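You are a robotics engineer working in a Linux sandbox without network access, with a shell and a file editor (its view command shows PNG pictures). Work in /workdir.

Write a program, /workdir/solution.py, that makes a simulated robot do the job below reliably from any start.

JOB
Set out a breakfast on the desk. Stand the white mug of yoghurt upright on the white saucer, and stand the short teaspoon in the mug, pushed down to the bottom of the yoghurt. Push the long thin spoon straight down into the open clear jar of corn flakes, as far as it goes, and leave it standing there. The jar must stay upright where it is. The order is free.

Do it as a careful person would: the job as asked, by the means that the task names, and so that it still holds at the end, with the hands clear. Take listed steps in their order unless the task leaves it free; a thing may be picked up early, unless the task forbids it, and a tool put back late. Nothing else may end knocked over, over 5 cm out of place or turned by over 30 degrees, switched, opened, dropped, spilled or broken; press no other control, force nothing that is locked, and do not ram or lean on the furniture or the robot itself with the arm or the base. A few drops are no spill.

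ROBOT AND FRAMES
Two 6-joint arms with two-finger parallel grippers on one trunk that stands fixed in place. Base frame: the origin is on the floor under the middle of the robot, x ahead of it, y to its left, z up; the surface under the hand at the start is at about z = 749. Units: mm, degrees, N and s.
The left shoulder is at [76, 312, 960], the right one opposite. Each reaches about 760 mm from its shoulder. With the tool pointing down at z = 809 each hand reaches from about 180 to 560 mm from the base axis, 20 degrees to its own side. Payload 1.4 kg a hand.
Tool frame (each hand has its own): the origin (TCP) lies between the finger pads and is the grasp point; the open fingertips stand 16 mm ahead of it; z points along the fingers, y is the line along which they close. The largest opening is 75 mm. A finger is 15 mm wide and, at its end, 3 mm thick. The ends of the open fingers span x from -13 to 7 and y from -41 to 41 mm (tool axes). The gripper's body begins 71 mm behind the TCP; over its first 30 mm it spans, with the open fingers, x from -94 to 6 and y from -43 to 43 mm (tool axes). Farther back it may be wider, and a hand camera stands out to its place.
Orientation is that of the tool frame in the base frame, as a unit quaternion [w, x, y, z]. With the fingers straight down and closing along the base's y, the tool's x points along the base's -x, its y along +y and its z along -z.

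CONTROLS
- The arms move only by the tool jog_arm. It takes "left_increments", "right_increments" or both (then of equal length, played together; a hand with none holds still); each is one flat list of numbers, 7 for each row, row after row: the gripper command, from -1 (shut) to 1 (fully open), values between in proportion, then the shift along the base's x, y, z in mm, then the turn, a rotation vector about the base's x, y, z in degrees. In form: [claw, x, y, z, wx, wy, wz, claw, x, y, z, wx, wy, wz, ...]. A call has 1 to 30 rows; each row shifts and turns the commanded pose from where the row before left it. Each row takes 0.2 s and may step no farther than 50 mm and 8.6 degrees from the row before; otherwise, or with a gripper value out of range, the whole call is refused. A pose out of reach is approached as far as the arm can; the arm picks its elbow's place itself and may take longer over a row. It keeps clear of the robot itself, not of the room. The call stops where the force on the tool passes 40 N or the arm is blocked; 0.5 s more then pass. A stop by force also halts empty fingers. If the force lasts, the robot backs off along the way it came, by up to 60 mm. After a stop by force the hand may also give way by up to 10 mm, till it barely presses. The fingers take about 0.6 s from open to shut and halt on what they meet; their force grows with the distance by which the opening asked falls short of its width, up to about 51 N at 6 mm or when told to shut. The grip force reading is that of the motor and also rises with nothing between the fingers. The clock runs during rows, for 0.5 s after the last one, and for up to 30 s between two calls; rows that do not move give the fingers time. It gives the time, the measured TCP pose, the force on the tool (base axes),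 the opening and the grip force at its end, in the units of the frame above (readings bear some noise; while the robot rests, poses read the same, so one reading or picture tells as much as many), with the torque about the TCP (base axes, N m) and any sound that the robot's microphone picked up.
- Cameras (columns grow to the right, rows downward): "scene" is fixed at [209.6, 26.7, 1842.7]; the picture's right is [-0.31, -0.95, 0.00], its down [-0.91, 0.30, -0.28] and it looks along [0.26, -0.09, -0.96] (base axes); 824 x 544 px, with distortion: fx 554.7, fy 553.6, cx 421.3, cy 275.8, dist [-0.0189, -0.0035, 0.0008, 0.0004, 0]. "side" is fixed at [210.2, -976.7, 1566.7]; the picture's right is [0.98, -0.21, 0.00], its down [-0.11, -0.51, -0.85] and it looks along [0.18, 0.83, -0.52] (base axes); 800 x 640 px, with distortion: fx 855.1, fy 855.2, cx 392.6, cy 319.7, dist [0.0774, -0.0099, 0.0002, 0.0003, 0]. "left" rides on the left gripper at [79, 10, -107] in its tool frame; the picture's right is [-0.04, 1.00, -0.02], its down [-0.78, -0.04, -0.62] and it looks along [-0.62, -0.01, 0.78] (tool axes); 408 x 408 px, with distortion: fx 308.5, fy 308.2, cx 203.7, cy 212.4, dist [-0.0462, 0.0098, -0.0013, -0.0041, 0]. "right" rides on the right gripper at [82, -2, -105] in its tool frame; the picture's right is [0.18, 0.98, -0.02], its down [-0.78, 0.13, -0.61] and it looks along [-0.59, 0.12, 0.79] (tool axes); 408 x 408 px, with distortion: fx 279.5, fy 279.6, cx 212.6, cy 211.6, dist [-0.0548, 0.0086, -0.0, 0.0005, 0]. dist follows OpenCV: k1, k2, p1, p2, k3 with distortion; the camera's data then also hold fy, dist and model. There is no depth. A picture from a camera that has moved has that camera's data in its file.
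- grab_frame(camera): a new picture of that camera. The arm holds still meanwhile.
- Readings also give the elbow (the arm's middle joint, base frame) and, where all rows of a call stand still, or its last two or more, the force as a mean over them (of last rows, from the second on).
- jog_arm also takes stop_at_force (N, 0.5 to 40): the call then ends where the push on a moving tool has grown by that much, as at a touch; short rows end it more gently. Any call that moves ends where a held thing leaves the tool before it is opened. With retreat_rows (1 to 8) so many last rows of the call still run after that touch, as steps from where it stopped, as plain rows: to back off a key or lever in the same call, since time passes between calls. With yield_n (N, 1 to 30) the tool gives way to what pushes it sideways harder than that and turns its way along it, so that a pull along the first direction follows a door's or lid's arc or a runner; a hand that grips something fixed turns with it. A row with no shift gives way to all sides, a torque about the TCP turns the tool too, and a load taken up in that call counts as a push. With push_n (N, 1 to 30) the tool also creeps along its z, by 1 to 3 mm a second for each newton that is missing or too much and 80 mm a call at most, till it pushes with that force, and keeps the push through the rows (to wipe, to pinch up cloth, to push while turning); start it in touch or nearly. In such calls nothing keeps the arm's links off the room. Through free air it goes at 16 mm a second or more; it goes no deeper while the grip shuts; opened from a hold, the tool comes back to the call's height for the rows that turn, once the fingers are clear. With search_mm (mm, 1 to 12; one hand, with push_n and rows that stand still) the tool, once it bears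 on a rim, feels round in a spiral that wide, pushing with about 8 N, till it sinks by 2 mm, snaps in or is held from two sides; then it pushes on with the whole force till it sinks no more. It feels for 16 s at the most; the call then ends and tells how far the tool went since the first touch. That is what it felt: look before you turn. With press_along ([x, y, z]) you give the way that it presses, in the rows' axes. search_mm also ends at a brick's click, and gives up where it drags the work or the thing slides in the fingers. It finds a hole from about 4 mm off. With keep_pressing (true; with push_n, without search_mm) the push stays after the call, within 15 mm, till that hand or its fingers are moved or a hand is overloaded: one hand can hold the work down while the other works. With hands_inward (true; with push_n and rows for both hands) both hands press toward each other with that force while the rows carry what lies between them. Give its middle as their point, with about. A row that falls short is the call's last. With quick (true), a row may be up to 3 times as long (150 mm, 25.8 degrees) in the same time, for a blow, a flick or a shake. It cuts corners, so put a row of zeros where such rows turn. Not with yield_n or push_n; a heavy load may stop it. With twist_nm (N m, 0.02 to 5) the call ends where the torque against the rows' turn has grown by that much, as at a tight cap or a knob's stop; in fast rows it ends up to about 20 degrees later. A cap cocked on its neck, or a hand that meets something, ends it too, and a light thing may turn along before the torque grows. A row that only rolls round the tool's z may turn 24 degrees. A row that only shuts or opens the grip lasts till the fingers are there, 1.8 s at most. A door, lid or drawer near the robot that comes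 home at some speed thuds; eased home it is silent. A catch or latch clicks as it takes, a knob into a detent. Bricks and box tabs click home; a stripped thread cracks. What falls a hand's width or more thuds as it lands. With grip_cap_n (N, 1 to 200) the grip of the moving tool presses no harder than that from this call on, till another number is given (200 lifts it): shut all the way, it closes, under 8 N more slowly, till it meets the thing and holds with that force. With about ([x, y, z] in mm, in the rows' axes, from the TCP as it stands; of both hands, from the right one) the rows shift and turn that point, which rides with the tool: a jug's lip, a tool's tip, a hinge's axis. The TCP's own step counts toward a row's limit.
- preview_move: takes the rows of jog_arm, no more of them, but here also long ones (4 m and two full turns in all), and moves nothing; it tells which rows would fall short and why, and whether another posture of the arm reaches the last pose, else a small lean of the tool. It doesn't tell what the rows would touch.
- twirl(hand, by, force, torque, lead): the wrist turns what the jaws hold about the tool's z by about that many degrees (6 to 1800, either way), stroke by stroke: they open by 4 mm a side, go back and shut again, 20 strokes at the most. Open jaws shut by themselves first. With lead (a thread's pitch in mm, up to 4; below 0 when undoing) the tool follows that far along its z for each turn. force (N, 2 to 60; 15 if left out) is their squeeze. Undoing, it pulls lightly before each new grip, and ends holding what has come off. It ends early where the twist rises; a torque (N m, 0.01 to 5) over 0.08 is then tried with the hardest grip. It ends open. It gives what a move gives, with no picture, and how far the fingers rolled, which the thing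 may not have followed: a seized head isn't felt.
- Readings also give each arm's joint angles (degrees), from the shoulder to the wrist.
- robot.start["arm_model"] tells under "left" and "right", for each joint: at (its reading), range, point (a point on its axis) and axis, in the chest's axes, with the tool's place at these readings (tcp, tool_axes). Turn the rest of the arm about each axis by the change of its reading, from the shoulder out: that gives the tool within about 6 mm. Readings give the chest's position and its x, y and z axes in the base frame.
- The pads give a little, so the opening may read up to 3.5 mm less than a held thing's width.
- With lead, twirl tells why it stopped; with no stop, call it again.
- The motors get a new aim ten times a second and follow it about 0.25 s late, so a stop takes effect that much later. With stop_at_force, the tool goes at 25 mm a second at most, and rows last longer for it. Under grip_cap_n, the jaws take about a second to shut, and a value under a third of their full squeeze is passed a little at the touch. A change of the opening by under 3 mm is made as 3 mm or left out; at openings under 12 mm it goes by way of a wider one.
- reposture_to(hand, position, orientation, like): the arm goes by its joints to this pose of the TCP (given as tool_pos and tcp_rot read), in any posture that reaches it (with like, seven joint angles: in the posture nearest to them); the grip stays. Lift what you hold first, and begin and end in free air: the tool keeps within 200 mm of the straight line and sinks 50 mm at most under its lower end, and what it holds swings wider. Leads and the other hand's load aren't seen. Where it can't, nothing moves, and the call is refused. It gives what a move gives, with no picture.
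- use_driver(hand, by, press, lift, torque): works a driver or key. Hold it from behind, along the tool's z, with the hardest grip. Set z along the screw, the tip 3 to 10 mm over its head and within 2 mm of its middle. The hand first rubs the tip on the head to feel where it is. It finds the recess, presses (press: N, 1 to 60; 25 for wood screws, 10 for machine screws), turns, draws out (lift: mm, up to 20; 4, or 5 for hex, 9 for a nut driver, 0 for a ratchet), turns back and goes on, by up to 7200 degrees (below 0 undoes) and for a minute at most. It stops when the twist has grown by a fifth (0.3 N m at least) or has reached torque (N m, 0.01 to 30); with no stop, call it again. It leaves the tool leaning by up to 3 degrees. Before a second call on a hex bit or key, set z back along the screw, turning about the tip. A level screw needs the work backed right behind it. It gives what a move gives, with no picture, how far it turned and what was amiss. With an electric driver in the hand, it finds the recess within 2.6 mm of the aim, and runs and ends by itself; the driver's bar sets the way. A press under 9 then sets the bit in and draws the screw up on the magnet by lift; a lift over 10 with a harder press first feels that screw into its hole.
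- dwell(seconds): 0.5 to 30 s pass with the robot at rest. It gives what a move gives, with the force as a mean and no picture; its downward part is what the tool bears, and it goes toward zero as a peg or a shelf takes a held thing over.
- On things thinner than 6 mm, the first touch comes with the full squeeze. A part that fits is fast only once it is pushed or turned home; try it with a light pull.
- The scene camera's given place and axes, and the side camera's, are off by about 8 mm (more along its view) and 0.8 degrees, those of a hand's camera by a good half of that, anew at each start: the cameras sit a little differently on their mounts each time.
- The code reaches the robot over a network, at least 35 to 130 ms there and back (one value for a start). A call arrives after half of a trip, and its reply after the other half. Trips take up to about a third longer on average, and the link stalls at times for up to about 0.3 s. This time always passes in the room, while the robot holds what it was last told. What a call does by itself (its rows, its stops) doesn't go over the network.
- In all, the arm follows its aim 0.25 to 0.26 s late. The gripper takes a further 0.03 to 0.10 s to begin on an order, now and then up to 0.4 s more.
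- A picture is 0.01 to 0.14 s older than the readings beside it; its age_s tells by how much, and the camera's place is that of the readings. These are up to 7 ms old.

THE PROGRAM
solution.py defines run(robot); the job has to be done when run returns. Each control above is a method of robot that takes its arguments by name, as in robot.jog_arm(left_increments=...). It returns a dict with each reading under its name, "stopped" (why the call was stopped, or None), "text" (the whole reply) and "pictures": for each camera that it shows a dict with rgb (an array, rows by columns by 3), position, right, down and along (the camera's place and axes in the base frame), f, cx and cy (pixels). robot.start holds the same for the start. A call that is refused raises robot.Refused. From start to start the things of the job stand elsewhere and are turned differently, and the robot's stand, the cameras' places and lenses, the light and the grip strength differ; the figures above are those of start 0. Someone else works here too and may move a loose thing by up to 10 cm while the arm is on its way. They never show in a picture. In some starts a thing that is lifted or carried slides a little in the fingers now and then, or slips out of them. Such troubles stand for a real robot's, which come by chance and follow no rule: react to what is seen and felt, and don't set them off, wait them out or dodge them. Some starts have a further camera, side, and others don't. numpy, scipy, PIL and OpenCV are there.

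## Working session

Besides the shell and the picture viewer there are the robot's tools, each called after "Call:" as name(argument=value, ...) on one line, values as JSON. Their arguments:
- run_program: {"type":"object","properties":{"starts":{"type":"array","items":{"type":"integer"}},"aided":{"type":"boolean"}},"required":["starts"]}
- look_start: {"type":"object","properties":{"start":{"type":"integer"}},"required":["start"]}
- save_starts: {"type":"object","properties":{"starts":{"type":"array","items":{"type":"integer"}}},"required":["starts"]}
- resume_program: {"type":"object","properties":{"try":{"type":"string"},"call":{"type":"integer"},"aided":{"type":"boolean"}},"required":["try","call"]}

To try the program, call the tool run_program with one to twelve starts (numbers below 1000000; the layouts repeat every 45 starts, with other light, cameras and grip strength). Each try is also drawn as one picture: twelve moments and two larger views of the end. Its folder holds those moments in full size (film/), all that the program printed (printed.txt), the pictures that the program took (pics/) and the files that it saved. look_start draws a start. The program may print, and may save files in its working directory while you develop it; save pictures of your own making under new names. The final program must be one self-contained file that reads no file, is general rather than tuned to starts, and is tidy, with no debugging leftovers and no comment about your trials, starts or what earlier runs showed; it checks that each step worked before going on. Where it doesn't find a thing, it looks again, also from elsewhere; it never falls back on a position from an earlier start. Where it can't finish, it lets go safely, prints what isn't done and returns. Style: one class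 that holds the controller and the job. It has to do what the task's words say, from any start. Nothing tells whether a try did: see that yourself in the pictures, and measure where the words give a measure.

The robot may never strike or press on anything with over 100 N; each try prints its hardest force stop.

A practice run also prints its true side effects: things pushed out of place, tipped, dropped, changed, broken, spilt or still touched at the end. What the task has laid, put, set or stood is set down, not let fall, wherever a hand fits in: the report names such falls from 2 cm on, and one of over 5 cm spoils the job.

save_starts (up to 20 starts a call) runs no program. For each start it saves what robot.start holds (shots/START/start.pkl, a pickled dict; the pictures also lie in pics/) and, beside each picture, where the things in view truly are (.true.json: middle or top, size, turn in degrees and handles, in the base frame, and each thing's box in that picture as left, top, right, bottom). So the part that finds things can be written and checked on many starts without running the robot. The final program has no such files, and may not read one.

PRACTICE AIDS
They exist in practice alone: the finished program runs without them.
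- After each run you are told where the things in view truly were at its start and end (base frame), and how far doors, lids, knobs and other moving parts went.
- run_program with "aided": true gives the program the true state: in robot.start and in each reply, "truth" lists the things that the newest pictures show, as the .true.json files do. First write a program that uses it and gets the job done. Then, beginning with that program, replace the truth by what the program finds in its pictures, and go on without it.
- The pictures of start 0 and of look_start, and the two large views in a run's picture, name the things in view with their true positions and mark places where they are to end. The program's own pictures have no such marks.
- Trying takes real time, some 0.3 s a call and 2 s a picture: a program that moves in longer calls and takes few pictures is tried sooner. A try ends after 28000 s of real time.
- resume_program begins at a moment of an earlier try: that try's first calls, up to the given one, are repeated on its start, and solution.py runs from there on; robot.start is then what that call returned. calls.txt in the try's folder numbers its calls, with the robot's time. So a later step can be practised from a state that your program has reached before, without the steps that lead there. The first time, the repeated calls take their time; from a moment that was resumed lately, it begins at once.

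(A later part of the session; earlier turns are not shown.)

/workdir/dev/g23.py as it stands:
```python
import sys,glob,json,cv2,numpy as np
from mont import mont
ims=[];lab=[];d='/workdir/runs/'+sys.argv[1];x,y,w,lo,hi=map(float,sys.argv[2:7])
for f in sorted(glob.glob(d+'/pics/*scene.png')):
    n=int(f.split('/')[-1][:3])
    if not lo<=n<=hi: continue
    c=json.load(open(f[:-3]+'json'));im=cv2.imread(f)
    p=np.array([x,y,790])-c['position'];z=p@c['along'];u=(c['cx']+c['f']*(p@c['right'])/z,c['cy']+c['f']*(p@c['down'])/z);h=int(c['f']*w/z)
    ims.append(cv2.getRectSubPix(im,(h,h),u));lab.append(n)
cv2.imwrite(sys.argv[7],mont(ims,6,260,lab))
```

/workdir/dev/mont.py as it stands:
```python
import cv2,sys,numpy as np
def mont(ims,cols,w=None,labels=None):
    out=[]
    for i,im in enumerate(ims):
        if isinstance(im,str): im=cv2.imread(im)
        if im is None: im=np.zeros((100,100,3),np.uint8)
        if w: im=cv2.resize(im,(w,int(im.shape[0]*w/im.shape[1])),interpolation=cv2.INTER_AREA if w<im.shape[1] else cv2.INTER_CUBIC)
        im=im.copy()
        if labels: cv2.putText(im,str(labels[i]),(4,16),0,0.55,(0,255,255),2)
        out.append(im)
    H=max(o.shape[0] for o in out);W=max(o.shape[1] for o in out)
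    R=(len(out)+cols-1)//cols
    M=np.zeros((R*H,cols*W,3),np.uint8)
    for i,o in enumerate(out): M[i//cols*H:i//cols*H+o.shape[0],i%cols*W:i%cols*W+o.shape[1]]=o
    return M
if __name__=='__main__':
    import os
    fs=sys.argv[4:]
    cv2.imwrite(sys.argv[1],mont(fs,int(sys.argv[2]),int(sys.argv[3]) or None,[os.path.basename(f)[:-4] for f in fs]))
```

View /workdir/dev/m1.png

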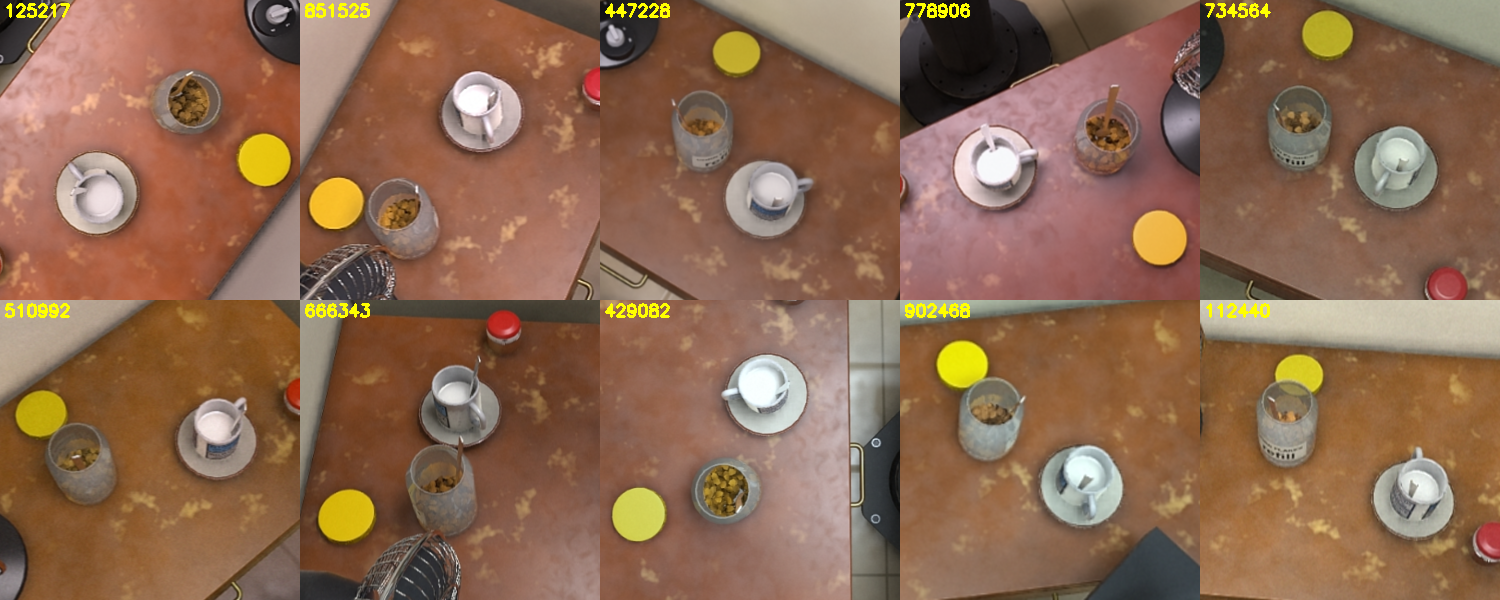

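Call:
run_program(starts=[644464,725513,849445,178593,759380,621047,247738,118938,467109,506045])

```text
start 644464: the program ran to its end; ended at 495 s after 257 calls; force stops 0; side effects: none; picture: runs/049_start644464/film.png
truly, at the start (base frame, mm): diner mug middle [757.0, -94.0, 793.0], turned -97.0 degrees; saucer middle [583.0, -123.0, 756.0], turned 45.0 degrees; teaspoon middle [374.0, -150.0, 748.0], turned 95.0 degrees; soda spoon middle [465.0, 163.0, 748.0], turned -113.0 degrees; corn flakes jar middle [615.0, 65.0, 821.0], turned 61.0 degrees; dial middle [469.0, -339.0, 793.0], turned to 0.0 degrees (shut 0.0, open 355.0); kitchen timer middle [469.0, -339.0, 763.0], turned -43.0 degrees; desk fan speed dial middle [672.0, 373.0, 793.0], turned to 0.0 degrees (shut 0.0, open 120.0); desk fan middle [716.0, 318.0, 945.0], turned -141.0 degrees; desk fan vanes middle [690.0, 351.0, 1011.0], turned to 0.0 degrees (shut 0.0, open 180.0); desk drawer middle [488.0, -9.0, 638.0], slid to 0.0 (shut 0.0, open 300.0); permit file drawer middle [414.0, -705.0, 787.0], slid to 0.0 (shut 0.0, open 360.0); corn flakes jar cap middle [758.0, 81.0, 754.0], turned 122.0 degrees
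truly, at the end (base frame, mm): diner mug middle [575.0, -136.0, 802.0], turned -134.0 degrees; saucer middle [583.0, -123.0, 756.0], turned 45.0 degrees; teaspoon middle [562.0, -135.0, 835.0], turned 24.0 degrees; soda spoon middle [592.0, 78.0, 857.0], turned -5.0 degrees; corn flakes jar middle [615.0, 65.0, 821.0], turned 61.0 degrees; dial middle [469.0, -339.0, 793.0], turned to 0.0 degrees (shut 0.0, open 355.0); kitchen timer middle [469.0, -339.0, 763.0], turned -43.0 degrees; desk fan vanes middle [690.0, 351.0, 1011.0], turned to 0.0 degrees (shut 0.0, open 180.0)
truly, parts that move: dial turns from 0 (shut) to 355 (open) degrees: 0 at the start, 0 to 0 on the way, 0 at the end; desk fan speed dial turns from 0 (shut) to 120 (open) degrees: 0 at the start, 0 to 0 on the way, 0 at the end; desk fan vanes turns from 0 (shut) to 180 (open) degrees: 0 at the start, 0 to 0 on the way, 0 at the end; desk drawer slides from 0 (shut) to 300 (open) mm: 0 at the start, 0 to 0 on the way, 0 at the end; permit file drawer slides from 0 (shut) to 360 (open) mm: 0 at the start, 0 to 0 on the way, 0 at the end; first aid cabinet door turns from 0 (shut) to 105 (open) degrees: 0 at the start, 0 to 0 on the way, 0 at the end

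start 725513: the program ran to its end; ended at 551 s after 280 calls; force stops 0; side effects: none; picture: runs/049_start725513/film.png
truly, at the start (base frame, mm): 
truly, at the end (base frame, mm): 
truly, parts that move: desk drawer slides from 0 (shut) to 300 (open) mm: 0 at the start, 0 to 0 on the way, 0 at the end; desk fan speed dial turns from 0 (shut) to 120 (open) degrees: 0 at the start, 0 to 0 on the way, 0 at the end; desk fan vanes turns from 0 (shut) to 180 (open) degrees: 0 at the start, 0 to 0 on the way, 0 at the end; dial turns from 0 (shut) to 355 (open) degrees: 0 at the start, 0 to 0 on the way, 0 at the end
Taking a new look: stopped in row 3 (left hand): the held thing left the tool; the commanded pose is now the measured one

start 849445: the program ran to its end; ended at 770 s after 418 calls; force stops 0; side effects: saucer was pushed out of place; picture: runs/049_start849445/film.png
truly, at the start (base frame, mm): 
truly, at the end (base frame, mm): diner mug middle [698.0, -152.0, 805.0], turned -63.0 degrees; saucer middle [686.0, -140.0, 759.0], turned 173.0 degrees; teaspoon middle [665.0, -139.0, 839.0], turned -19.0 degrees; soda spoon middle [555.0, 37.0, 860.0], turned -20.0 degrees; corn flakes jar middle [581.0, 31.0, 824.0], turned 77.0 degrees; desk fan vanes middle [587.0, 225.0, 1014.0], turned to 0.0 degrees (shut 0.0, open 180.0); dial middle [466.0, -305.0, 796.0], turned to 0.0 degrees (shut 0.0, open 355.0); kitchen timer middle [466.0, -305.0, 766.0], turned -92.0 degrees; desk fan middle [612.0, 258.0, 948.0], turned -38.0 degrees; desk fan speed dial middle [570.0, 202.0, 796.0], turned to 0.0 degrees (shut 0.0, open 120.0)
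truly, parts that move: dial turns from 0 (shut) to 355 (open) degrees: 0 at the start, 0 to 0 on the way, 0 at the end; desk fan vanes turns from 0 (shut) to 180 (open) degrees: 0 at the start, 0 to 0 on the way, 0 at the end; desk fan speed dial turns from 0 (shut) to 120 (open) degrees: 0 at the start, 0 to 0 on the way, 0 at the end; desk drawer slides from 0 (shut) to 300 (open) mm: 0 at the start, 0 to 0 on the way, 0 at the end; first aid cabinet door turns from 0 (shut) to 105 (open) degrees: 0 at the start, 0 to 0 on the way, 0 at the end
Taking a new look: stopped in row 1 (right hand): the held thing left the tool; the commanded pose is now the measured one
Taking a new look: stopped in row 18 (right hand): the held thing left the tool; the commanded pose is now the measured one

start 178593: the program ran to its end; ended at 630 s after 332 calls; force stops 0; side effects: none; picture: runs/049_start178593/film.png
truly, at the start (base frame, mm): diner mug middle [751.0, -154.0, 804.0], turned 97.0 degrees; saucer middle [561.0, -97.0, 767.0], turned 89.0 degrees; teaspoon middle [408.0, -166.0, 759.0], turned -93.0 degrees; soda spoon middle [431.0, 180.0, 759.0], turned -90.0 degrees; corn flakes jar middle [646.0, 83.0, 832.0], turned 73.0 degrees; dial middle [464.0, -347.0, 804.0], turned to 0.0 degrees (shut 0.0, open 355.0); kitchen timer middle [464.0, -347.0, 774.0], turned -104.0 degrees; desk fan speed dial middle [604.0, 339.0, 804.0], turned to 0.0 degrees (shut 0.0, open 120.0); desk fan middle [662.0, 300.0, 956.0], turned -124.0 degrees; desk fan vanes middle [628.0, 324.0, 1022.0], turned to 0.0 degrees (shut 0.0, open 180.0); desk drawer middle [472.0, 36.0, 649.0], slid to 0.0 (shut 0.0, open 300.0); permit file drawer middle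 [441.0, -664.0, 798.0], slid to 0.0 (shut 0.0, open 360.0); sales ledger middle [517.0, -654.0, 1009.0], turned 177.0 degrees; corn flakes jar cap middle [769.0, 92.0, 765.0], turned 154.0 degrees
truly, at the end (base frame, mm): diner mug middle [550.0, -85.0, 813.0], turned 130.0 degrees; saucer middle [561.0, -97.0, 767.0], turned 89.0 degrees; teaspoon middle [534.0, -106.0, 847.0], turned 17.0 degrees; soda spoon middle [622.0, 78.0, 867.0], turned 9.0 degrees; corn flakes jar middle [646.0, 83.0, 832.0], turned 73.0 degrees; dial middle [464.0, -347.0, 804.0], turned to 0.0 degrees (shut 0.0, open 355.0); kitchen timer middle [464.0, -347.0, 774.0], turned -104.0 degrees; desk fan vanes middle [628.0, 324.0, 1022.0], turned to 0.0 degrees (shut 0.0, open 180.0); desk fan speed dial middle [604.0, 339.0, 804.0], turned to 0.0 degrees (shut 0.0, open 120.0); sales ledger middle [517.0, -654.0, 1009.0], turned 177.0 degrees; desk fan middle [662.0, 300.0, 956.0], turned -124.0 degrees
truly, parts that move: dial turns from 0 (shut) to 355 (open) degrees: 0 at the start, 0 to 0 on the way, 0 at the end; desk fan speed dial turns from 0 (shut) to 120 (open) degrees: 0 at the start, 0 to 0 on the way, 0 at the end; desk fan vanes turns from 0 (shut) to 180 (open) degrees: 0 at the start, 0 to 0 on the way, 0 at the end; desk drawer slides from 0 (shut) to 300 (open) mm: 0 at the start, 0 to 0 on the way, 0 at the end; permit file drawer slides from 0 (shut) to 360 (open) mm: 0 at the start, 0 to 0 on the way, 0 at the end; first aid cabinet door turns from 0 (shut) to 105 (open) degrees: 0 at the start, 0 to 0 on the way, 0 at the end
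Taking a new look: the long spoon is not in the fingers
Taking a new look: stopped in row 12 (right hand): the held thing left the tool; the commanded pose is now the measured one

start 759380: the program ran to its end; ended at 468 s after 231 calls; force stops 0; side effects: none; picture: runs/049_start759380/film.png
truly, at the start (base frame, mm): diner mug middle [683.0, -47.0, 798.0], turned -88.0 degrees; saucer middle [438.0, -121.0, 762.0], turned 29.0 degrees; teaspoon middle [303.0, -30.0, 754.0], turned 92.0 degrees; soda spoon middle [370.0, 153.0, 754.0], turned 80.0 degrees; corn flakes jar middle [504.0, 109.0, 826.0], turned -171.0 degrees; dial middle [377.0, -303.0, 799.0], turned to 0.0 degrees (shut 0.0, open 355.0); kitchen timer middle [377.0, -303.0, 768.0], turned -109.0 degrees; desk fan speed dial middle [466.0, 317.0, 798.0], turned to 0.0 degrees (shut 0.0, open 120.0); desk fan middle [512.0, 369.0, 951.0], turned -42.0 degrees; desk fan vanes middle [485.0, 338.0, 1016.0], turned to -0.1 degrees (shut 0.0, open 180.0); corn flakes jar cap middle [621.0, 137.0, 759.0], turned 157.0 degrees; desk drawer middle [431.0, 56.0, 643.0], slid to 0.0 (shut 0.0, open 300.0); permit file drawer middle [432.0, -644.0, 793.0], slid to 0.0 (shut 0.0, open 360.0); sales ledger middle [539.0, -650.0, 1004.0], turned 178.0 degrees
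truly, at the end (base frame, mm): diner mug middle [428.0, -129.0, 807.0], turned -139.0 degrees; saucer middle [438.0, -121.0, 762.0], turned 29.0 degrees; teaspoon middle [420.0, -98.0, 842.0], turned -38.0 degrees; soda spoon middle [481.0, 122.0, 863.0], turned -31.0 degrees; corn flakes jar middle [504.0, 109.0, 826.0], turned -171.0 degrees; desk fan vanes middle [485.0, 338.0, 1016.0], turned to -0.1 degrees (shut 0.0, open 180.0); desk fan middle [512.0, 369.0, 951.0], turned -42.0 degrees; desk fan speed dial middle [466.0, 317.0, 798.0], turned to 0.0 degrees (shut 0.0, open 120.0); dial middle [377.0, -303.0, 799.0], turned to 0.0 degrees (shut 0.0, open 355.0); kitchen timer middle [377.0, -303.0, 768.0], turned -109.0 degrees
truly, parts that move: dial turns from 0 (shut) to 355 (open) degrees: 0 at the start, 0 to 0 on the way, 0 at the end; desk fan speed dial turns from 0 (shut) to 120 (open) degrees: 0 at the start, 0 to 0 on the way, 0 at the end; desk fan vanes turns from 0 (shut) to 180 (open) degrees: -0.1 at the start, -0.1 to -0.1 on the way, -0.1 at the end; desk drawer slides from 0 (shut) to 300 (open) mm: 0 at the start, 0 to 0 on the way, 0 at the end; permit file drawer slides from 0 (shut) to 360 (open) mm: 0 at the start, 0 to 0 on the way, 0 at the end; first aid cabinet door turns from 0 (shut) to 105 (open) degrees: 0 at the start, 0 to 0 on the way, 0 at the end
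Taking a new look: the teaspoon is no longer where it was

start 621047: the program ran to its end; ended at 369 s after 185 calls; force stops 0; side effects: none; picture: runs/049_start621047/film.png
truly, at the start (base frame, mm): diner mug middle [659.0, -238.0, 804.0], turned -142.0 degrees; saucer middle [482.0, -241.0, 768.0], turned 0.0 degrees; teaspoon middle [321.0, -176.0, 759.0], turned -116.0 degrees; soda spoon middle [361.0, 38.0, 759.0], turned 70.0 degrees; corn flakes jar middle [566.0, -34.0, 832.0], turned -168.0 degrees; dial middle [416.0, -411.0, 805.0], turned to 0.0 degrees (shut 0.0, open 355.0); kitchen timer middle [416.0, -411.0, 774.0], turned -64.0 degrees; desk fan speed dial middle [582.0, 259.0, 804.0], turned to 0.0 degrees (shut 0.0, open 120.0); desk fan middle [624.0, 202.0, 956.0], turned -144.0 degrees; desk fan vanes middle [599.0, 236.0, 1022.0], turned to 0.0 degrees (shut 0.0, open 180.0); desk drawer middle [449.0, -85.0, 649.0], slid to 0.0 (shut 0.0, open 300.0); corn flakes jar cap middle [697.0, -53.0, 765.0], turned -158.0 degrees
truly, at the end (base frame, mm): diner mug middle [471.0, -250.0, 813.0], turned -141.0 degrees; saucer middle [481.0, -241.0, 768.0], turned 0.0 degrees; teaspoon middle [456.0, -233.0, 848.0], turned -10.0 degrees; soda spoon middle [540.0, -29.0, 869.0], turned 16.0 degrees; corn flakes jar middle [566.0, -34.0, 832.0], turned -168.0 degrees; dial middle [416.0, -411.0, 805.0], turned to 0.0 degrees (shut 0.0, open 355.0); kitchen timer middle [416.0, -411.0, 774.0], turned -64.0 degrees; desk fan vanes middle [599.0, 236.0, 1022.0], turned to 0.0 degrees (shut 0.0, open 180.0); desk fan speed dial middle [582.0, 259.0, 804.0], turned to 0.0 degrees (shut 0.0, open 120.0); desk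 fan middle [624.0, 202.0, 956.0], turned -144.0 degrees
truly, parts that move: dial turns from 0 (shut) to 355 (open) degrees: 0 at the start, 0 to 0 on the way, 0 at the end; desk fan speed dial turns from 0 (shut) to 120 (open) degrees: 0 at the start, 0 to 0 on the way, 0 at the end; desk fan vanes turns from 0 (shut) to 180 (open) degrees: 0 at the start, 0 to 0 on the way, 0 at the end; desk drawer slides from 0 (shut) to 300 (open) mm: 0 at the start, 0 to 0 on the way, 0 at the end; first aid cabinet door turns from 0 (shut) to 105 (open) degrees: 0 at the start, 0 to 0 on the way, 0 at the end; permit file drawer slides from 0 (shut) to 360 (open) mm: 0 at the start, 0 to 0 on the way, 0 at the end

start 247738: the program ran to its end; ended at 367 s after 205 calls; force stops 0; side effects: none; picture: runs/049_start247738/film.png
truly, at the start (base frame, mm): diner mug middle [746.0, -180.0, 791.0], turned -106.0 degrees; saucer middle [556.0, -185.0, 755.0], turned 87.0 degrees; teaspoon middle [397.0, -217.0, 746.0], turned -80.0 degrees; soda spoon middle [421.0, 28.0, 746.0], turned 111.0 degrees; corn flakes jar middle [600.0, 0.0, 819.0], turned 46.0 degrees; dial middle [478.0, -299.0, 792.0], turned to 0.0 degrees (shut 0.0, open 355.0); kitchen timer middle [478.0, -299.0, 761.0], turned -127.0 degrees; desk fan speed dial middle [520.0, 244.0, 791.0], turned to 0.0 degrees (shut 0.0, open 120.0); desk fan vanes middle [546.0, 258.0, 1009.0], turned to 0.0 degrees (shut 0.0, open 180.0); desk fan middle [583.0, 277.0, 943.0], turned -62.0 degrees; desk drawer middle [489.0, -6.0, 636.0], slid to 0.0 (shut 0.0, open 300.0); permit file drawer middle [525.0, -705.0, 786.0], slid to 0.0 (shut 0.0, open 360.0)
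truly, at the end (base frame, mm): diner mug middle [567.0, -200.0, 800.0], turned -57.0 degrees; saucer middle [556.0, -185.0, 755.0], turned 87.0 degrees; teaspoon middle [532.0, -197.0, 835.0], turned 19.0 degrees; soda spoon middle [578.0, -15.0, 855.0], turned 31.0 degrees; corn flakes jar middle [600.0, 0.0, 819.0], turned 46.0 degrees; desk fan vanes middle [546.0, 258.0, 1009.0], turned to 0.0 degrees (shut 0.0, open 180.0); dial middle [478.0, -299.0, 792.0], turned to 0.0 degrees (shut 0.0, open 355.0); kitchen timer middle [478.0, -299.0, 761.0], turned -127.0 degrees; desk fan middle [583.0, 277.0, 943.0], turned -62.0 degrees; desk fan speed dial middle [520.0, 244.0, 791.0], turned to 0.0 degrees (shut 0.0, open 120.0)
truly, parts that move: dial turns from 0 (shut) to 355 (open) degrees: 0 at the start, 0 to 0 on the way, 0 at the end; desk fan speed dial turns from 0 (shut) to 120 (open) degrees: 0 at the start, 0 to 0 on the way, 0 at the end; desk fan vanes turns from 0 (shut) to 180 (open) degrees: 0 at the start, 0 to 0 on the way, 0 at the end; desk drawer slides from 0 (shut) to 300 (open) mm: 0 at the start, 0 to 0 on the way, 0 at the end; permit file drawer slides from 0 (shut) to 360 (open) mm: 0 at the start, 0 to 0 on the way, 0 at the end; first aid cabinet door turns from 0 (shut) to 105 (open) degrees: 0 at the start, 0 to 0 on the way, 0 at the end
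Taking a new look: stopped in row 5 (right hand): the held thing left the tool; the commanded pose is now the measured one

start 118938: the program ran to its end; ended at 668 s after 364 calls; force stops 0; side effects: none; picture: runs/049_start118938/film.png
truly, at the start (base frame, mm): diner mug middle [733.0, -125.0, 789.0], turned -93.0 degrees; saucer middle [610.0, -123.0, 753.0], turned -63.0 degrees; teaspoon middle [398.0, -69.0, 744.0], turned -122.0 degrees; soda spoon middle [474.0, 162.0, 744.0], turned -94.0 degrees; corn flakes jar middle [580.0, 88.0, 817.0], turned 93.0 degrees; dial middle [497.0, -248.0, 790.0], turned to 0.0 degrees (shut 0.0, open 355.0); kitchen timer middle [497.0, -248.0, 759.0], turned -28.0 degrees; desk fan speed dial middle [582.0, 266.0, 789.0], turned to 0.0 degrees (shut 0.0, open 120.0); desk fan vanes middle [601.0, 288.0, 1007.0], turned to 0.0 degrees (shut 0.0, open 180.0); desk fan middle [628.0, 319.0, 941.0], turned -41.0 degrees; desk drawer middle [491.0, -22.0, 634.0], slid to 0.0 (shut 0.0, open 300.0); permit file drawer middle [497.0, -723.0, 784.0], slid to -0.0 (shut 0.0, open 360.0)
truly, at the end (base frame, mm): diner mug middle [605.0, -138.0, 798.0], turned -113.0 degrees; saucer middle [610.0, -123.0, 753.0], turned -63.0 degrees; teaspoon middle [585.0, -125.0, 832.0], turned 6.0 degrees; soda spoon middle [555.0, 99.0, 853.0], turned -22.0 degrees; corn flakes jar middle [580.0, 88.0, 817.0], turned 93.0 degrees; desk fan vanes middle [601.0, 288.0, 1007.0], turned to 0.0 degrees (shut 0.0, open 180.0); dial middle [497.0, -248.0, 790.0], turned to 0.0 degrees (shut 0.0, open 355.0); kitchen timer middle [497.0, -248.0, 759.0], turned -28.0 degrees; desk fan middle [628.0, 319.0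, 941.0], turned -41.0 degrees; desk fan speed dial middle [582.0, 266.0, 789.0], turned to 0.0 degrees (shut 0.0, open 120.0)
truly, parts that move: dial turns from 0 (shut) to 355 (open) degrees: 0 at the start, 0 to 0 on the way, 0 at the end; desk fan speed dial turns from 0 (shut) to 120 (open) degrees: 0 at the start, 0 to 0 on the way, 0 at the end; desk fan vanes turns from 0 (shut) to 180 (open) degrees: 0 at the start, 0 to 0 on the way, 0 at the end; desk drawer slides from 0 (shut) to 300 (open) mm: 0 at the start, 0 to 0 on the way, 0 at the end; permit file drawer slides from 0 (shut) to 360 (open) mm: -0 at the start, -0 to -0 on the way, -0 at the end; first aid cabinet door turns from 0 (shut) to 105 (open) degrees: 0 at the start, 0 to 0 on the way, 0 at the end
Taking a new look: the teaspoon is no longer where it was
Taking a new look: stopped in row 8 (left hand): the held thing left the tool; the commanded pose is now the measured one
Taking a new look: stopped in row 3 (right hand): the held thing left the tool; the commanded pose is now the measured one

start 467109: the program ran to its end; ended at 443 s after 235 calls; force stops 0; side effects: none; picture: runs/049_start467109/film.png
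truly, at the start (base frame, mm): diner mug middle [673.0, -238.0, 795.0], turned -18.0 degrees; saucer middle [433.0, -199.0, 759.0], turned 9.0 degrees; teaspoon middle [326.0, -59.0, 751.0], turned -84.0 degrees; soda spoon middle [421.0, 42.0, 751.0], turned -106.0 degrees; corn flakes jar middle [507.0, -14.0, 823.0], turned 13.0 degrees; dial middle [325.0, -322.0, 796.0], turned to 0.0 degrees (shut 0.0, open 355.0); kitchen timer middle [325.0, -322.0, 765.0], turned -58.0 degrees; desk fan speed dial middle [487.0, 232.0, 795.0], turned to 0.0 degrees (shut 0.0, open 120.0); desk fan vanes middle [515.0, 238.0, 1013.0], turned to 0.0 degrees (shut 0.0, open 180.0); desk fan middle [556.0, 247.0, 948.0], turned -78.0 degrees; desk drawer middle [430.0, -63.0, 640.0], slid to 0.0 (shut 0.0, open 300.0); corn flakes jar cap middle [671.0, -12.0, 756.0], turned -148.0 degrees
truly, at the end (base frame, mm): diner mug middle [448.0, -192.0, 804.0], turned 24.0 degrees; saucer middle [433.0, -199.0, 759.0], turned 9.0 degrees; teaspoon middle [408.0, -187.0, 839.0], turned -22.0 degrees; soda spoon middle [484.0, -28.0, 859.0], turned 30.0 degrees; corn flakes jar middle [507.0, -14.0, 823.0], turned 13.0 degrees; dial middle [325.0, -322.0, 796.0], turned to 0.0 degrees (shut 0.0, open 355.0); desk fan vanes middle [515.0, 238.0, 1013.0], turned to 0.0 degrees (shut 0.0, open 180.0); kitchen timer middle [325.0, -322.0, 765.0], turned -58.0 degrees; desk fan speed dial middle [487.0, 232.0, 795.0], turned to 0.0 degrees (shut 0.0, open 120.0); desk fan middle [556.0, 247.0, 948.0], turned -78.0 degrees; sales ledger middle [457.0, -775.0, 1001.0], turned 179.0 degrees
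truly, parts that move: dial turns from 0 (shut) to 355 (open) degrees: 0 at the start, 0 to 0 on the way, 0 at the end; desk fan speed dial turns from 0 (shut) to 120 (open) degrees: 0 at the start, 0 to 0 on the way, 0 at the end; desk fan vanes turns from 0 (shut) to 180 (open) degrees: 0 at the start, 0 to 0 on the way, 0 at the end; desk drawer slides from 0 (shut) to 300 (open) mm: 0 at the start, 0 to 0 on the way, 0 at the end; permit file drawer slides from 0 (shut) to 360 (open) mm: 0 at the start, 0 to 0 on the way, 0 at the end; first aid cabinet door turns from 0 (shut) to 105 (open) degrees: 0 at the start, 0 to 0 on the way, 0 at the end
Taking a new look: stopped in row 3 (right hand): the held thing left the tool; the commanded pose is now the measured one

start 506045: the program ran to its end; ended at 383 s after 196 calls; force stops 0; side effects: none; picture: runs/049_start506045/film.png
truly, at the start (base frame, mm): diner mug middle [626.0, 438.0, 807.0], turned -166.0 degrees; saucer middle [483.0, 291.0, 770.0], turned -33.0 degrees; teaspoon middle [368.0, 217.0, 762.0], turned 154.0 degrees; soda spoon middle [415.0, 414.0, 762.0], turned -111.0 degrees; corn flakes jar middle [363.0, 519.0, 835.0], turned 140.0 degrees; desk fan middle [175.0, 720.0, 959.0], turned -94.0 degrees; desk fan vanes middle [134.0, 723.0, 1025.0], turned to 0.0 degrees (shut 0.0, open 180.0); corn flakes jar cap middle [448.0, 612.0, 768.0], turned -156.0 degrees; desk drawer middle [346.0, 397.0, 652.0], slid to 0.0 (shut 0.0, open 300.0); dial middle [568.0, 98.0, 807.0], turned to 0.0 degrees (shut 0.0, open 355.0); kitchen timer middle [568.0, 98.0, 777.0], turned -57.0 degrees
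truly, at the end (base frame, mm): diner mug middle [470.0, 286.0, 816.0], turned -159.0 degrees; saucer middle [483.0, 291.0, 770.0], turned -33.0 degrees; teaspoon middle [459.0, 302.0, 851.0], turned -20.0 degrees; soda spoon middle [357.0, 492.0, 871.0], turned 81.0 degrees; corn flakes jar middle [363.0, 519.0, 835.0], turned 140.0 degrees; dial middle [568.0, 98.0, 807.0], turned to 0.0 degrees (shut 0.0, open 355.0)
truly, parts that move: desk fan vanes turns from 0 (shut) to 180 (open) degrees: 0 at the start, 0 to 0 on the way, 0 at the end; desk drawer slides from 0 (shut) to 300 (open) mm: 0 at the start, 0 to 0 on the way, 0 at the end; dial turns from 0 (shut) to 355 (open) degrees: 0 at the start, 0 to 0 on the way, 0 at the end; first aid cabinet door turns from 0 (shut) to 105 (open) degrees: 0 at the start, 0 to 0 on the way, 0 at the end
Taking a new look: the long spoon is no longer where it was
```

```bash
cd /workdir/dev; python3 g23.py 049_start849445 620 -160 520 0 999 m2.png; ls ../runs/049_start849445/pics | grep png | sed 's/.png//' | tr '\n' ' '
```

```text
000_left 000_right 000_scene 000_side 004_scene 008_left 012_left 017_left 021_left 025_left 029_left 032_scene 036_right 040_right 044_right 048_right 052_right 055_right 060_scene 066_scene 067_right 102_scene 107_scene 108_left 130_scene 166_scene 172_scene 173_right 207_scene 211_scene 212_right 230_scene 247_scene 251_scene 252_right 271_scene 275_scene 276_right 305_scene 309_scene 310_right 332_scene 337_scene 338_left 370_scene 374_scene 375_right 388_scene 406_scene 412_scene 413_left 429_scene 454_scene 
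```

View /workdir/dev/m2.png

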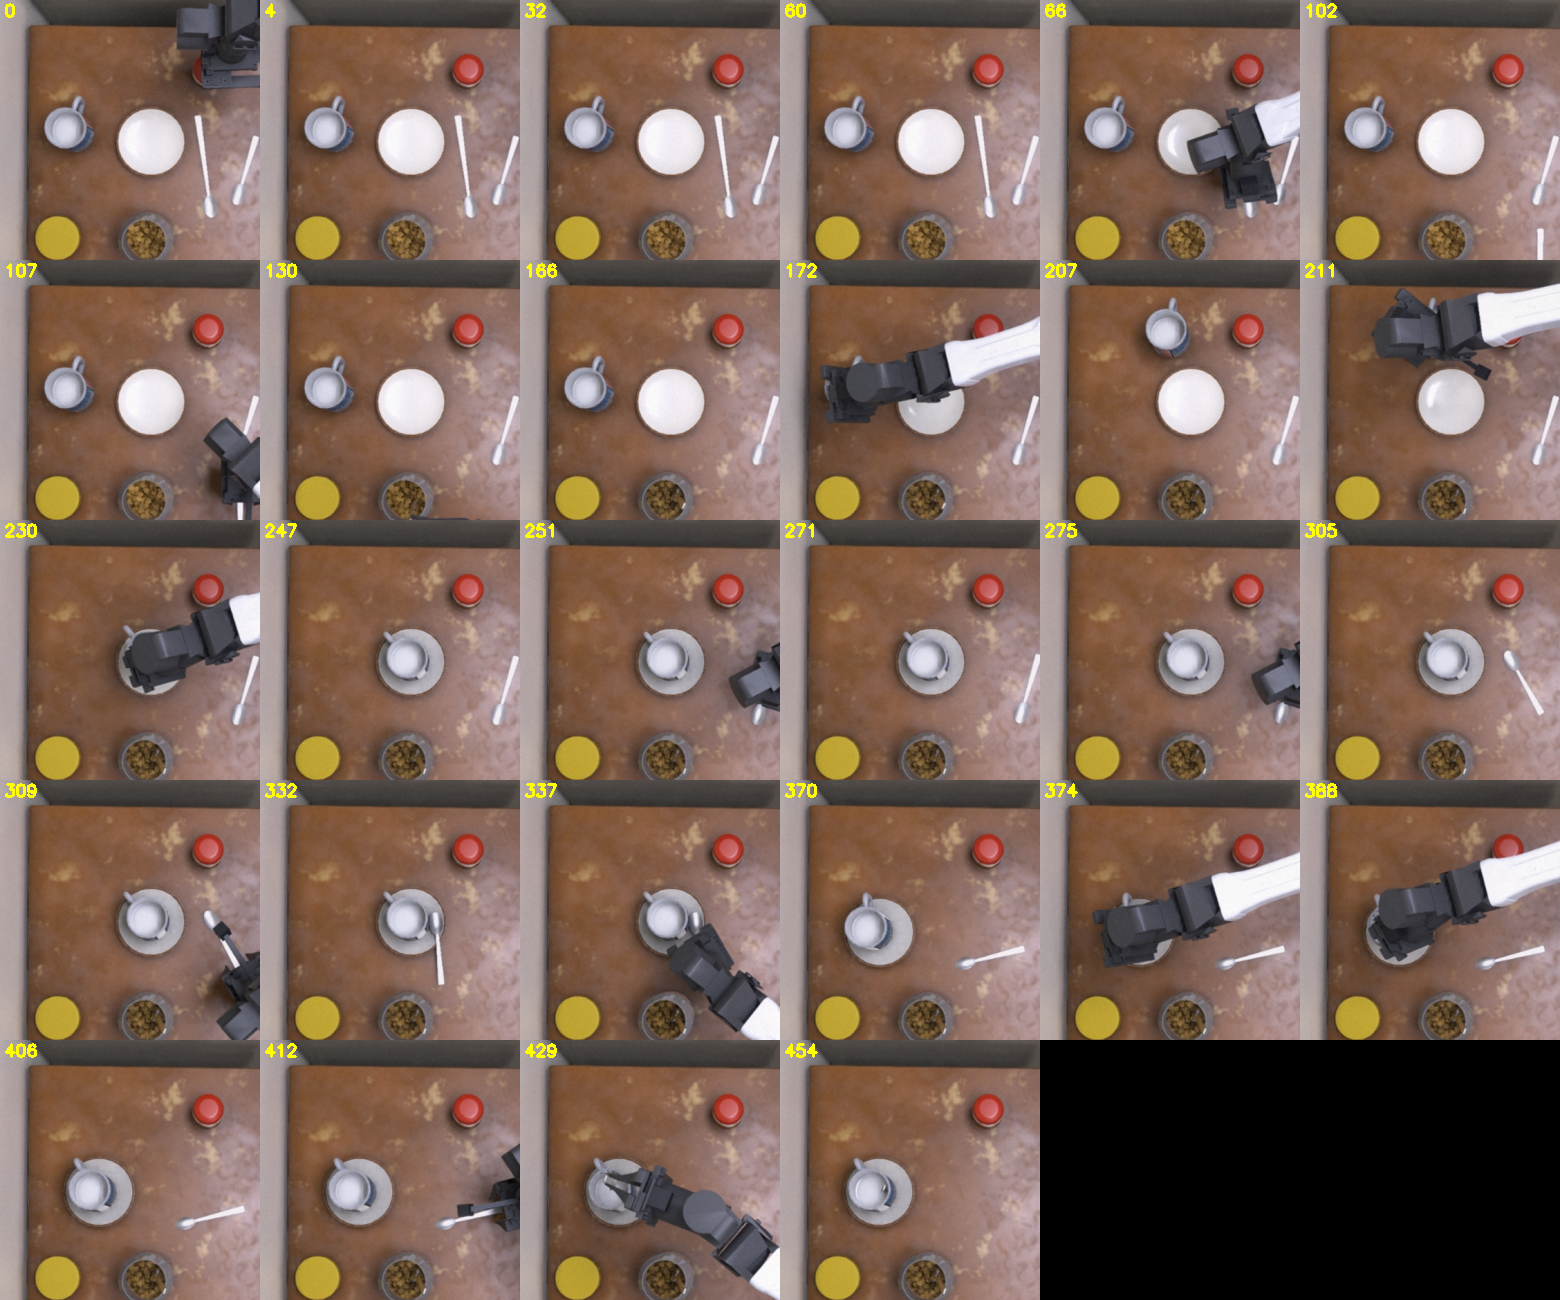

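View /workdir/runs/049_start725513/film.png

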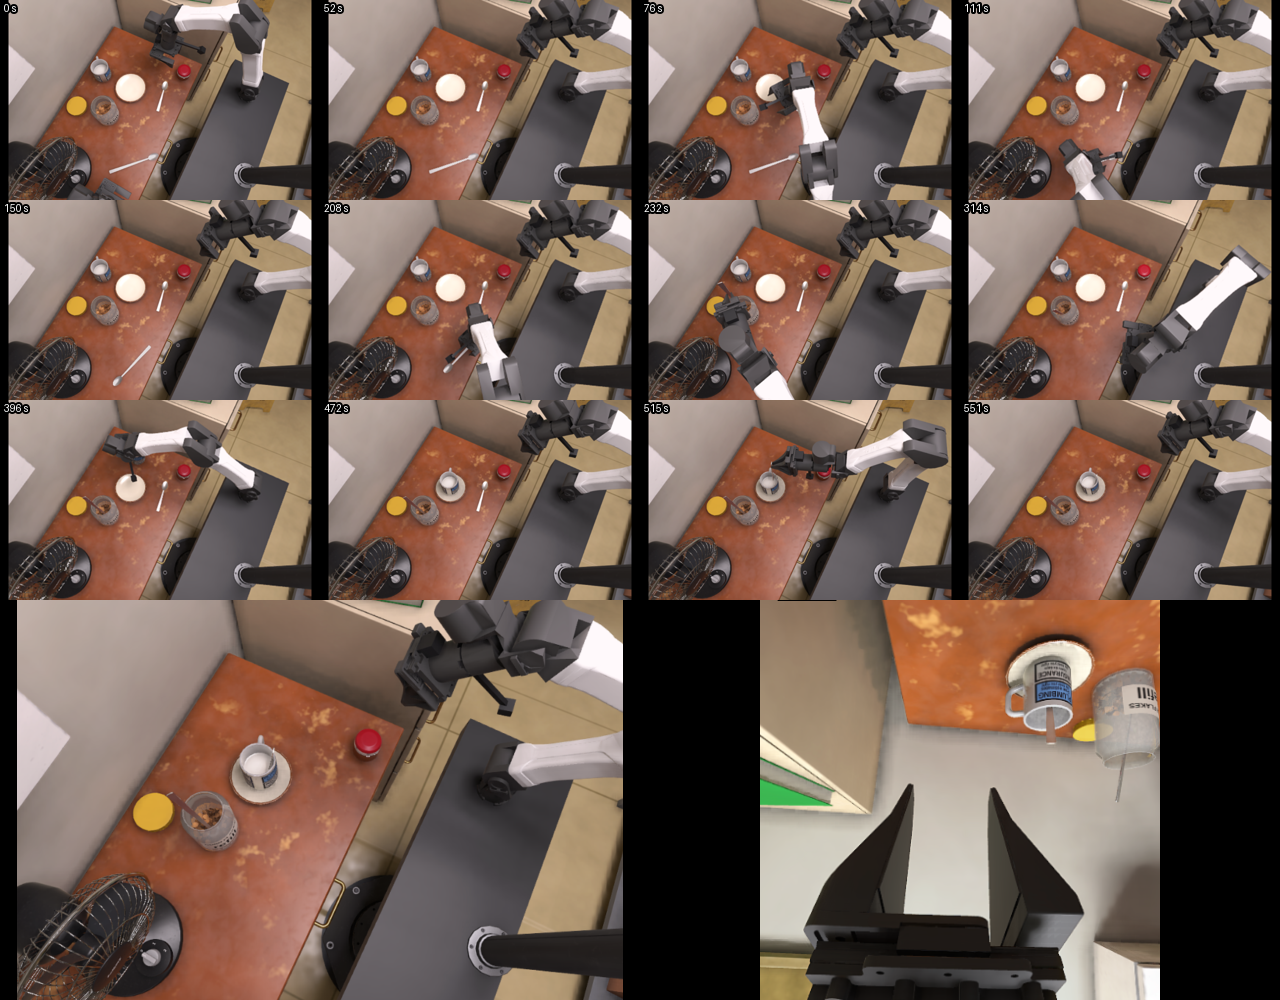

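```bash
cd /workdir; cat src/20_vis.py
```

```text
def make_view(picture):
    """A picture's channels with its lens and the camera pose that was reported for it."""
    axes = np.c_[picture["right"], picture["down"], picture["along"]]
    camera = pose(np.degrees(Rotation.from_matrix(axes).as_rotvec()), picture["position"])
    smooth = cv2.GaussianBlur(np.asarray(picture["rgb"], np.float32), (0, 0), 0.6)
    return SimpleNamespace(
        channels=np.log(smooth + 10) @ CHANNELS.T, reported=camera, camera=camera,
        focal=np.array([picture["f"], picture.get("fy", picture["f"])]),
        centre=np.array([picture["cx"], picture["cy"]]), dist=picture.get("dist", np.zeros(5)),
        hidden=np.zeros(smooth.shape[:2], np.uint8))


def project(view, points, camera=None):
    """The pixels of points; what lies far outside the field of view lands off the picture."""
    camera = view.camera if camera is None else camera
    local = (points - camera[:3, 3]) @ camera[:3, :3]
    depth = np.maximum(local[..., 2], 1.0)
    x, y = local[..., 0] / depth, local[..., 1] / depth
    shrink = np.minimum(1, 1.6 / np.maximum(np.hypot(x, y), 1e-6))
    x, y = x * shrink, y * shrink
    k1, k2, p1, p2, k3 = view.dist
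    r2 = x * x + y * y
    gain = 1 + r2 * (k1 + r2 * (k2 + r2 * k3))
    bent = (x * gain + 2 * p1 * x * y + p2 * (r2 + 2 * x * x),
            y * gain + 2 * p2 * x * y + p1 * (r2 + 2 * y * y))
    return np.stack(bent, -1) * view.focal + view.centre


def sample(image, pixels):
    """An image's values at a table of pixels; NaN outside of it."""
    return cv2.remap(image, pixels.astype(np.float32), None, cv2.INTER_LINEAR,
                     borderValue=(np.nan,) * 4)


def visible_channels(view):
    return np.where(view.hidden[..., None] > 0, np.float32(np.nan), view.channels)


def cover_balls(view, mask, balls, margin):
    sizes = view.focal[0] * (balls[:, 3] + margin) / length(balls[:, :3] - view.camera[:3, 3])
    for pixel, size in zip(project(view, balls[:, :3]), sizes):
        cv2.circle(mask, (int(pixel[0]), int(pixel[1])), int(size) + 1, 1, -1)


def pairs(inner, outer, channel, step):
    """Rows of a template: the channel is higher by about step at inner than at outer."""
    return np.c_[inner, outer, np.full(len(inner), channel), np.full(len(inner), step)]


def edge(points, outward, gap, channel, step):
    outward = gap * np.asarray(outward) / length(outward)[..., None]
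    return pairs(points - outward, points + outward, channel, step)


def round_edge(radius, height, gap, channel, step, slope=0, arc=(-180, 170, 36)):
    return edge(ring(radius, height, *arc), ring(1, slope, *arc), gap, channel, step)


def seam(points, outward, gap):
    """An edge with any contrast across it and none along it."""
    return np.vstack([edge(points, outward, gap, ANY, 0.06),
                      edge(points, np.gradient(points, axis=0), gap / 2, ANY, -0.12)])


def flanks(radius, low, high, distance, count=7):
    """Points and outward normals of the two sides of a cylinder seen from that far along -x."""
    back = min(radius / distance, 0.9)
    for side in (-1, 1):
        way = np.array([-back, side * np.sqrt(1 - back ** 2), 0])
        yield radius * way + chain(low * UP, high * UP, count), way


def spoon_outline(name):
    """Points and outward normals round a spoon that lies with its bowl toward +x."""
    half = SPOON_LENGTH[name] / 2
    bowl = ring(1, 0, -140, 140, 15)
    points = [bowl * [19, 11.5, 0] + [half - 19, 0, 4.5], chain((-half, -3, 2), (-half, 3, 2), 4)]
    normals = [bowl * [11.5, 19, 0], np.tile([-1, 0, 0], (4, 1))]
    for side in (-1, 1):
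        points.append(chain((4 - half, 6 * side, 2), (half - 46, 2.8 * side, 2), 12))
        normals.append(np.tile([0, side, 0], (12, 1)))
    return np.vstack(points), np.vstack(normals)


def template(name, gap, distance=np.inf):
    """How a thing stands out from the desk. Round things are described as seen from -x."""
    far, near = (-90, 90, 19), (115, 245, 9)
    if name in SPOON_LENGTH:
        parts = [edge(*spoon_outline(name), gap, WHITE, 0.25)]
    elif name == "saucer":
        parts = [round_edge(68, 20, gap, WHITE, 0.3), round_edge(68, 20, gap, LIGHT, 0.3)]
    elif name == "lid":
        parts = [round_edge(44, 12, gap + 1, YELLOW, 0.6),
                 pairs(ring(20, 16), ring(56, 8), LIGHT, 0.5)]
    elif name == "timer":
        parts = [pairs(ring(r, 60), ring(48, 35), PALE, -1.0) for r in (8, 23)]
    elif name == "mug":
        parts = [round_edge(MUG_RADIUS - 0.5, MUG_HEIGHT - 1, gap, WHITE, 0.25, 0.5, far),
                 round_edge(MUG_RADIUS - 2, 3, gap, PALE, 0.25, -0.5, near),
                 *(edge(*flank, gap, PALE, 0.2) for flank in flanks(MUG_RADIUS, 20, 88, distance)),
                 pairs(ring(26, MUG_HEIGHT, 90, 270, 10), ring(60, 0, 90, 270, 10), WHITE, 0.7),
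                 pairs(ring(36, MUG_HEIGHT, 90, 270, 10), ring(60, 0, 90, 270, 10), LIGHT, 0.6)]
    elif name == "mug from above":
        arcs = ((MUG_RADIUS, MUG_HEIGHT - 1, 0, ()), (MUG_RADIUS - 7, YOGHURT_LEVEL, 0, far),
                (MUG_RADIUS - 2, 3, -0.5, (100, 260, 17)))
        parts = [seam(ring(r, z, *arc), ring(1, slope, *arc), gap) for r, z, slope, arc in arcs]
        shades = ((-8, 0, ()), (3, 0, ()), (-6, -14, (-70, 70, 19)))
        parts += [pairs(ring(MUG_RADIUS - 2.5, MUG_HEIGHT, *arc),
                        ring(MUG_RADIUS + out, MUG_HEIGHT + up, *arc), LIGHT, 0.2)
                  for out, up, arc in shades]
    elif name == "mug from aside":
        parts = [seam(*flank, gap) for flank in flanks(38, 40, 91, distance, 24)]
        parts.append(seam(ring(38, MUG_HEIGHT, *far), ring(1, 1, *far), gap))
    elif name == "handle":
        line, sides = chain((45, 0, 76), (63, 0, 73), 5), np.array([[0, -1, 0], [0, 1, 0]])
        parts = [pairs(line, line + 15 * side, WHITE, 0.4) for side in sides]
        parts += [seam(line + 6 * side, side, 2) for side in sides]
    elif name == "jar":
        parts = [round_edge(42.5, JAR_HEIGHT, gap, PALE, 0.12, 0.5, (-40, 40, 7)),
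                 round_edge(JAR_RADIUS, 122, gap, PALE, 0.12, 0.2, far),
                 round_edge(JAR_RADIUS - 1, 5, gap, PALE, 0.12, -0.5, near)]
        parts += [edge(*flank, gap, PALE, 0.12) for flank in flanks(JAR_RADIUS, 15, 115, distance)]
    elif name == "flakes":
        parts = [pairs(ring(14, 105, count=12), ring(46, 105, count=12), YELLOW, 0.4)]
    elif name == "fan":
        parts = [round_edge(104, 5, gap, PALE, 0.2), round_edge(104, 5, gap, LIGHT, -0.3)]
    else:
        sides = (lattice([DESK_HALF[0]], np.linspace(-430, 430, 30), [0]),
                 lattice(np.linspace(-230, 230, 20), [DESK_HALF[1]], [0]))
        parts = [edge(sign * side, sign * side.mean(0), gap, PALE, -0.2)
                 for side, sign in product(sides, (-1, 1))]
    return np.vstack(parts)


def votes(view, rows, frames, slack=1):
    """How well each row of a template agrees with the picture, from -1 to 1, at each pose."""
    image, out = visible_channels(view), []
    column, channel = np.arange(len(rows)), rows[:, 6].astype(int)
    for first in range(0, len(frames), 4000):
        some = frames[first:first + 4000]
        inner, outer = (sample(image, project(view, carry(some, rows[:, k:k + 3]))) for k in (0, 3))
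        steps = np.dstack([inner - outer, length(inner - outer) - 0.07])
        out.append(np.tanh(steps[:, column, channel] / (slack * rows[:, 7])))
    return np.vstack(out)


def agreement(view, rows, frames, slack=1):
    return np.nan_to_num(votes(view, rows, frames, slack), nan=0.1 / slack).mean(1)


def climb(score, start, spread, rounds=7):
    """The best parameters near start, by a shrinking random search."""
    random = np.random.default_rng(0)
    best, spread = np.array(start, float), np.array(spread, float)
    for _ in range(rounds):
        tries = np.vstack([best, best + spread * random.normal(size=(120, len(best)))])
        best = tries[score(tries).argmax()]
        spread = spread * 0.6
    return best


def facing(view, name, places):
    """Template poses for places: a round thing turns its -x side to the camera."""
    places = np.array(places, float)
    if name.startswith(("mug", "jar")):
        places[:, 3] = bearing(places[:, :3] - view.camera[:3, 3])
    return standing(places)


def match(view, name, places, gap, slack=1):
    distance = length(np.median(places[:, :2], 0) - view.camera[:2, 3])
    frames = facing(view, name, places)
    score = agreement(view, template(name, gap, max(distance, 100)), frames, slack)
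    if name == "jar" and slack == 1:
        score += 0.5 * agreement(view, template("flakes", gap), frames)
    return score


def finest_gap(view, place):
    return max(1.2 * length(place[:3] - view.camera[:3, 3]) / view.focal[0], 1.2)


def outline_votes(view, name, place):
    distance = max(length(place[:2] - view.camera[:2, 3]), 100)
    rows = template(name, 1.5 * finest_gap(view, place), distance)
    return votes(view, rows, facing(view, name, place[None]))[0]


def refine(view, name, place, spread=4.0):
    """Fit a thing near a place: its new place, how well it fits and how much of it is in view."""
    fine = finest_gap(view, place)
    turn = {"desk": 0.15, "long spoon": 0.5, "teaspoon": 0.7}.get(name, 0)
    for gap, reach, slack in ((max(fine, spread), spread, 1), (fine, 0.4 * spread, 3)):
        place = climb(lambda tries: match(view, name, tries, gap, slack), place,
                      [reach, reach, 0, reach * turn], 5)
    vote = outline_votes(view, name, place)
    seen = np.isfinite(vote)
    vote = vote[seen] if seen.any() else np.zeros(1)
    thin, unbroken = name in SPOON_LENGTH, (vote > 0.2).mean() > 0.87
    score = match(view, name, place[None], fine, 3 if thin else 1)[0] + 0.2 * (thin and unbroken)
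    return SimpleNamespace(place=place, score=score, seen=seen.mean(), fit=vote.mean(),
                           unbroken=unbroken)


def search(view, name, places, gap):
    """The best fit of a thing among coarsely spaced places."""
    scores, found = match(view, name, places, gap), []
    for _ in range(5):
        best = places[scores.argmax()]
        found.append(refine(view, name, best, gap))
        if name in SPOON_LENGTH:
            found.append(refine(view, name, found[-1].place + [0, 0, 0, 180], gap))
        near = length(places[:, :2] - best[:2]) < 3 * gap
        scores[near & (abs(wrapped(places[:, 3] - best[3])) < 30)] = -9
    return max(found, key=lambda one: one.score)
```

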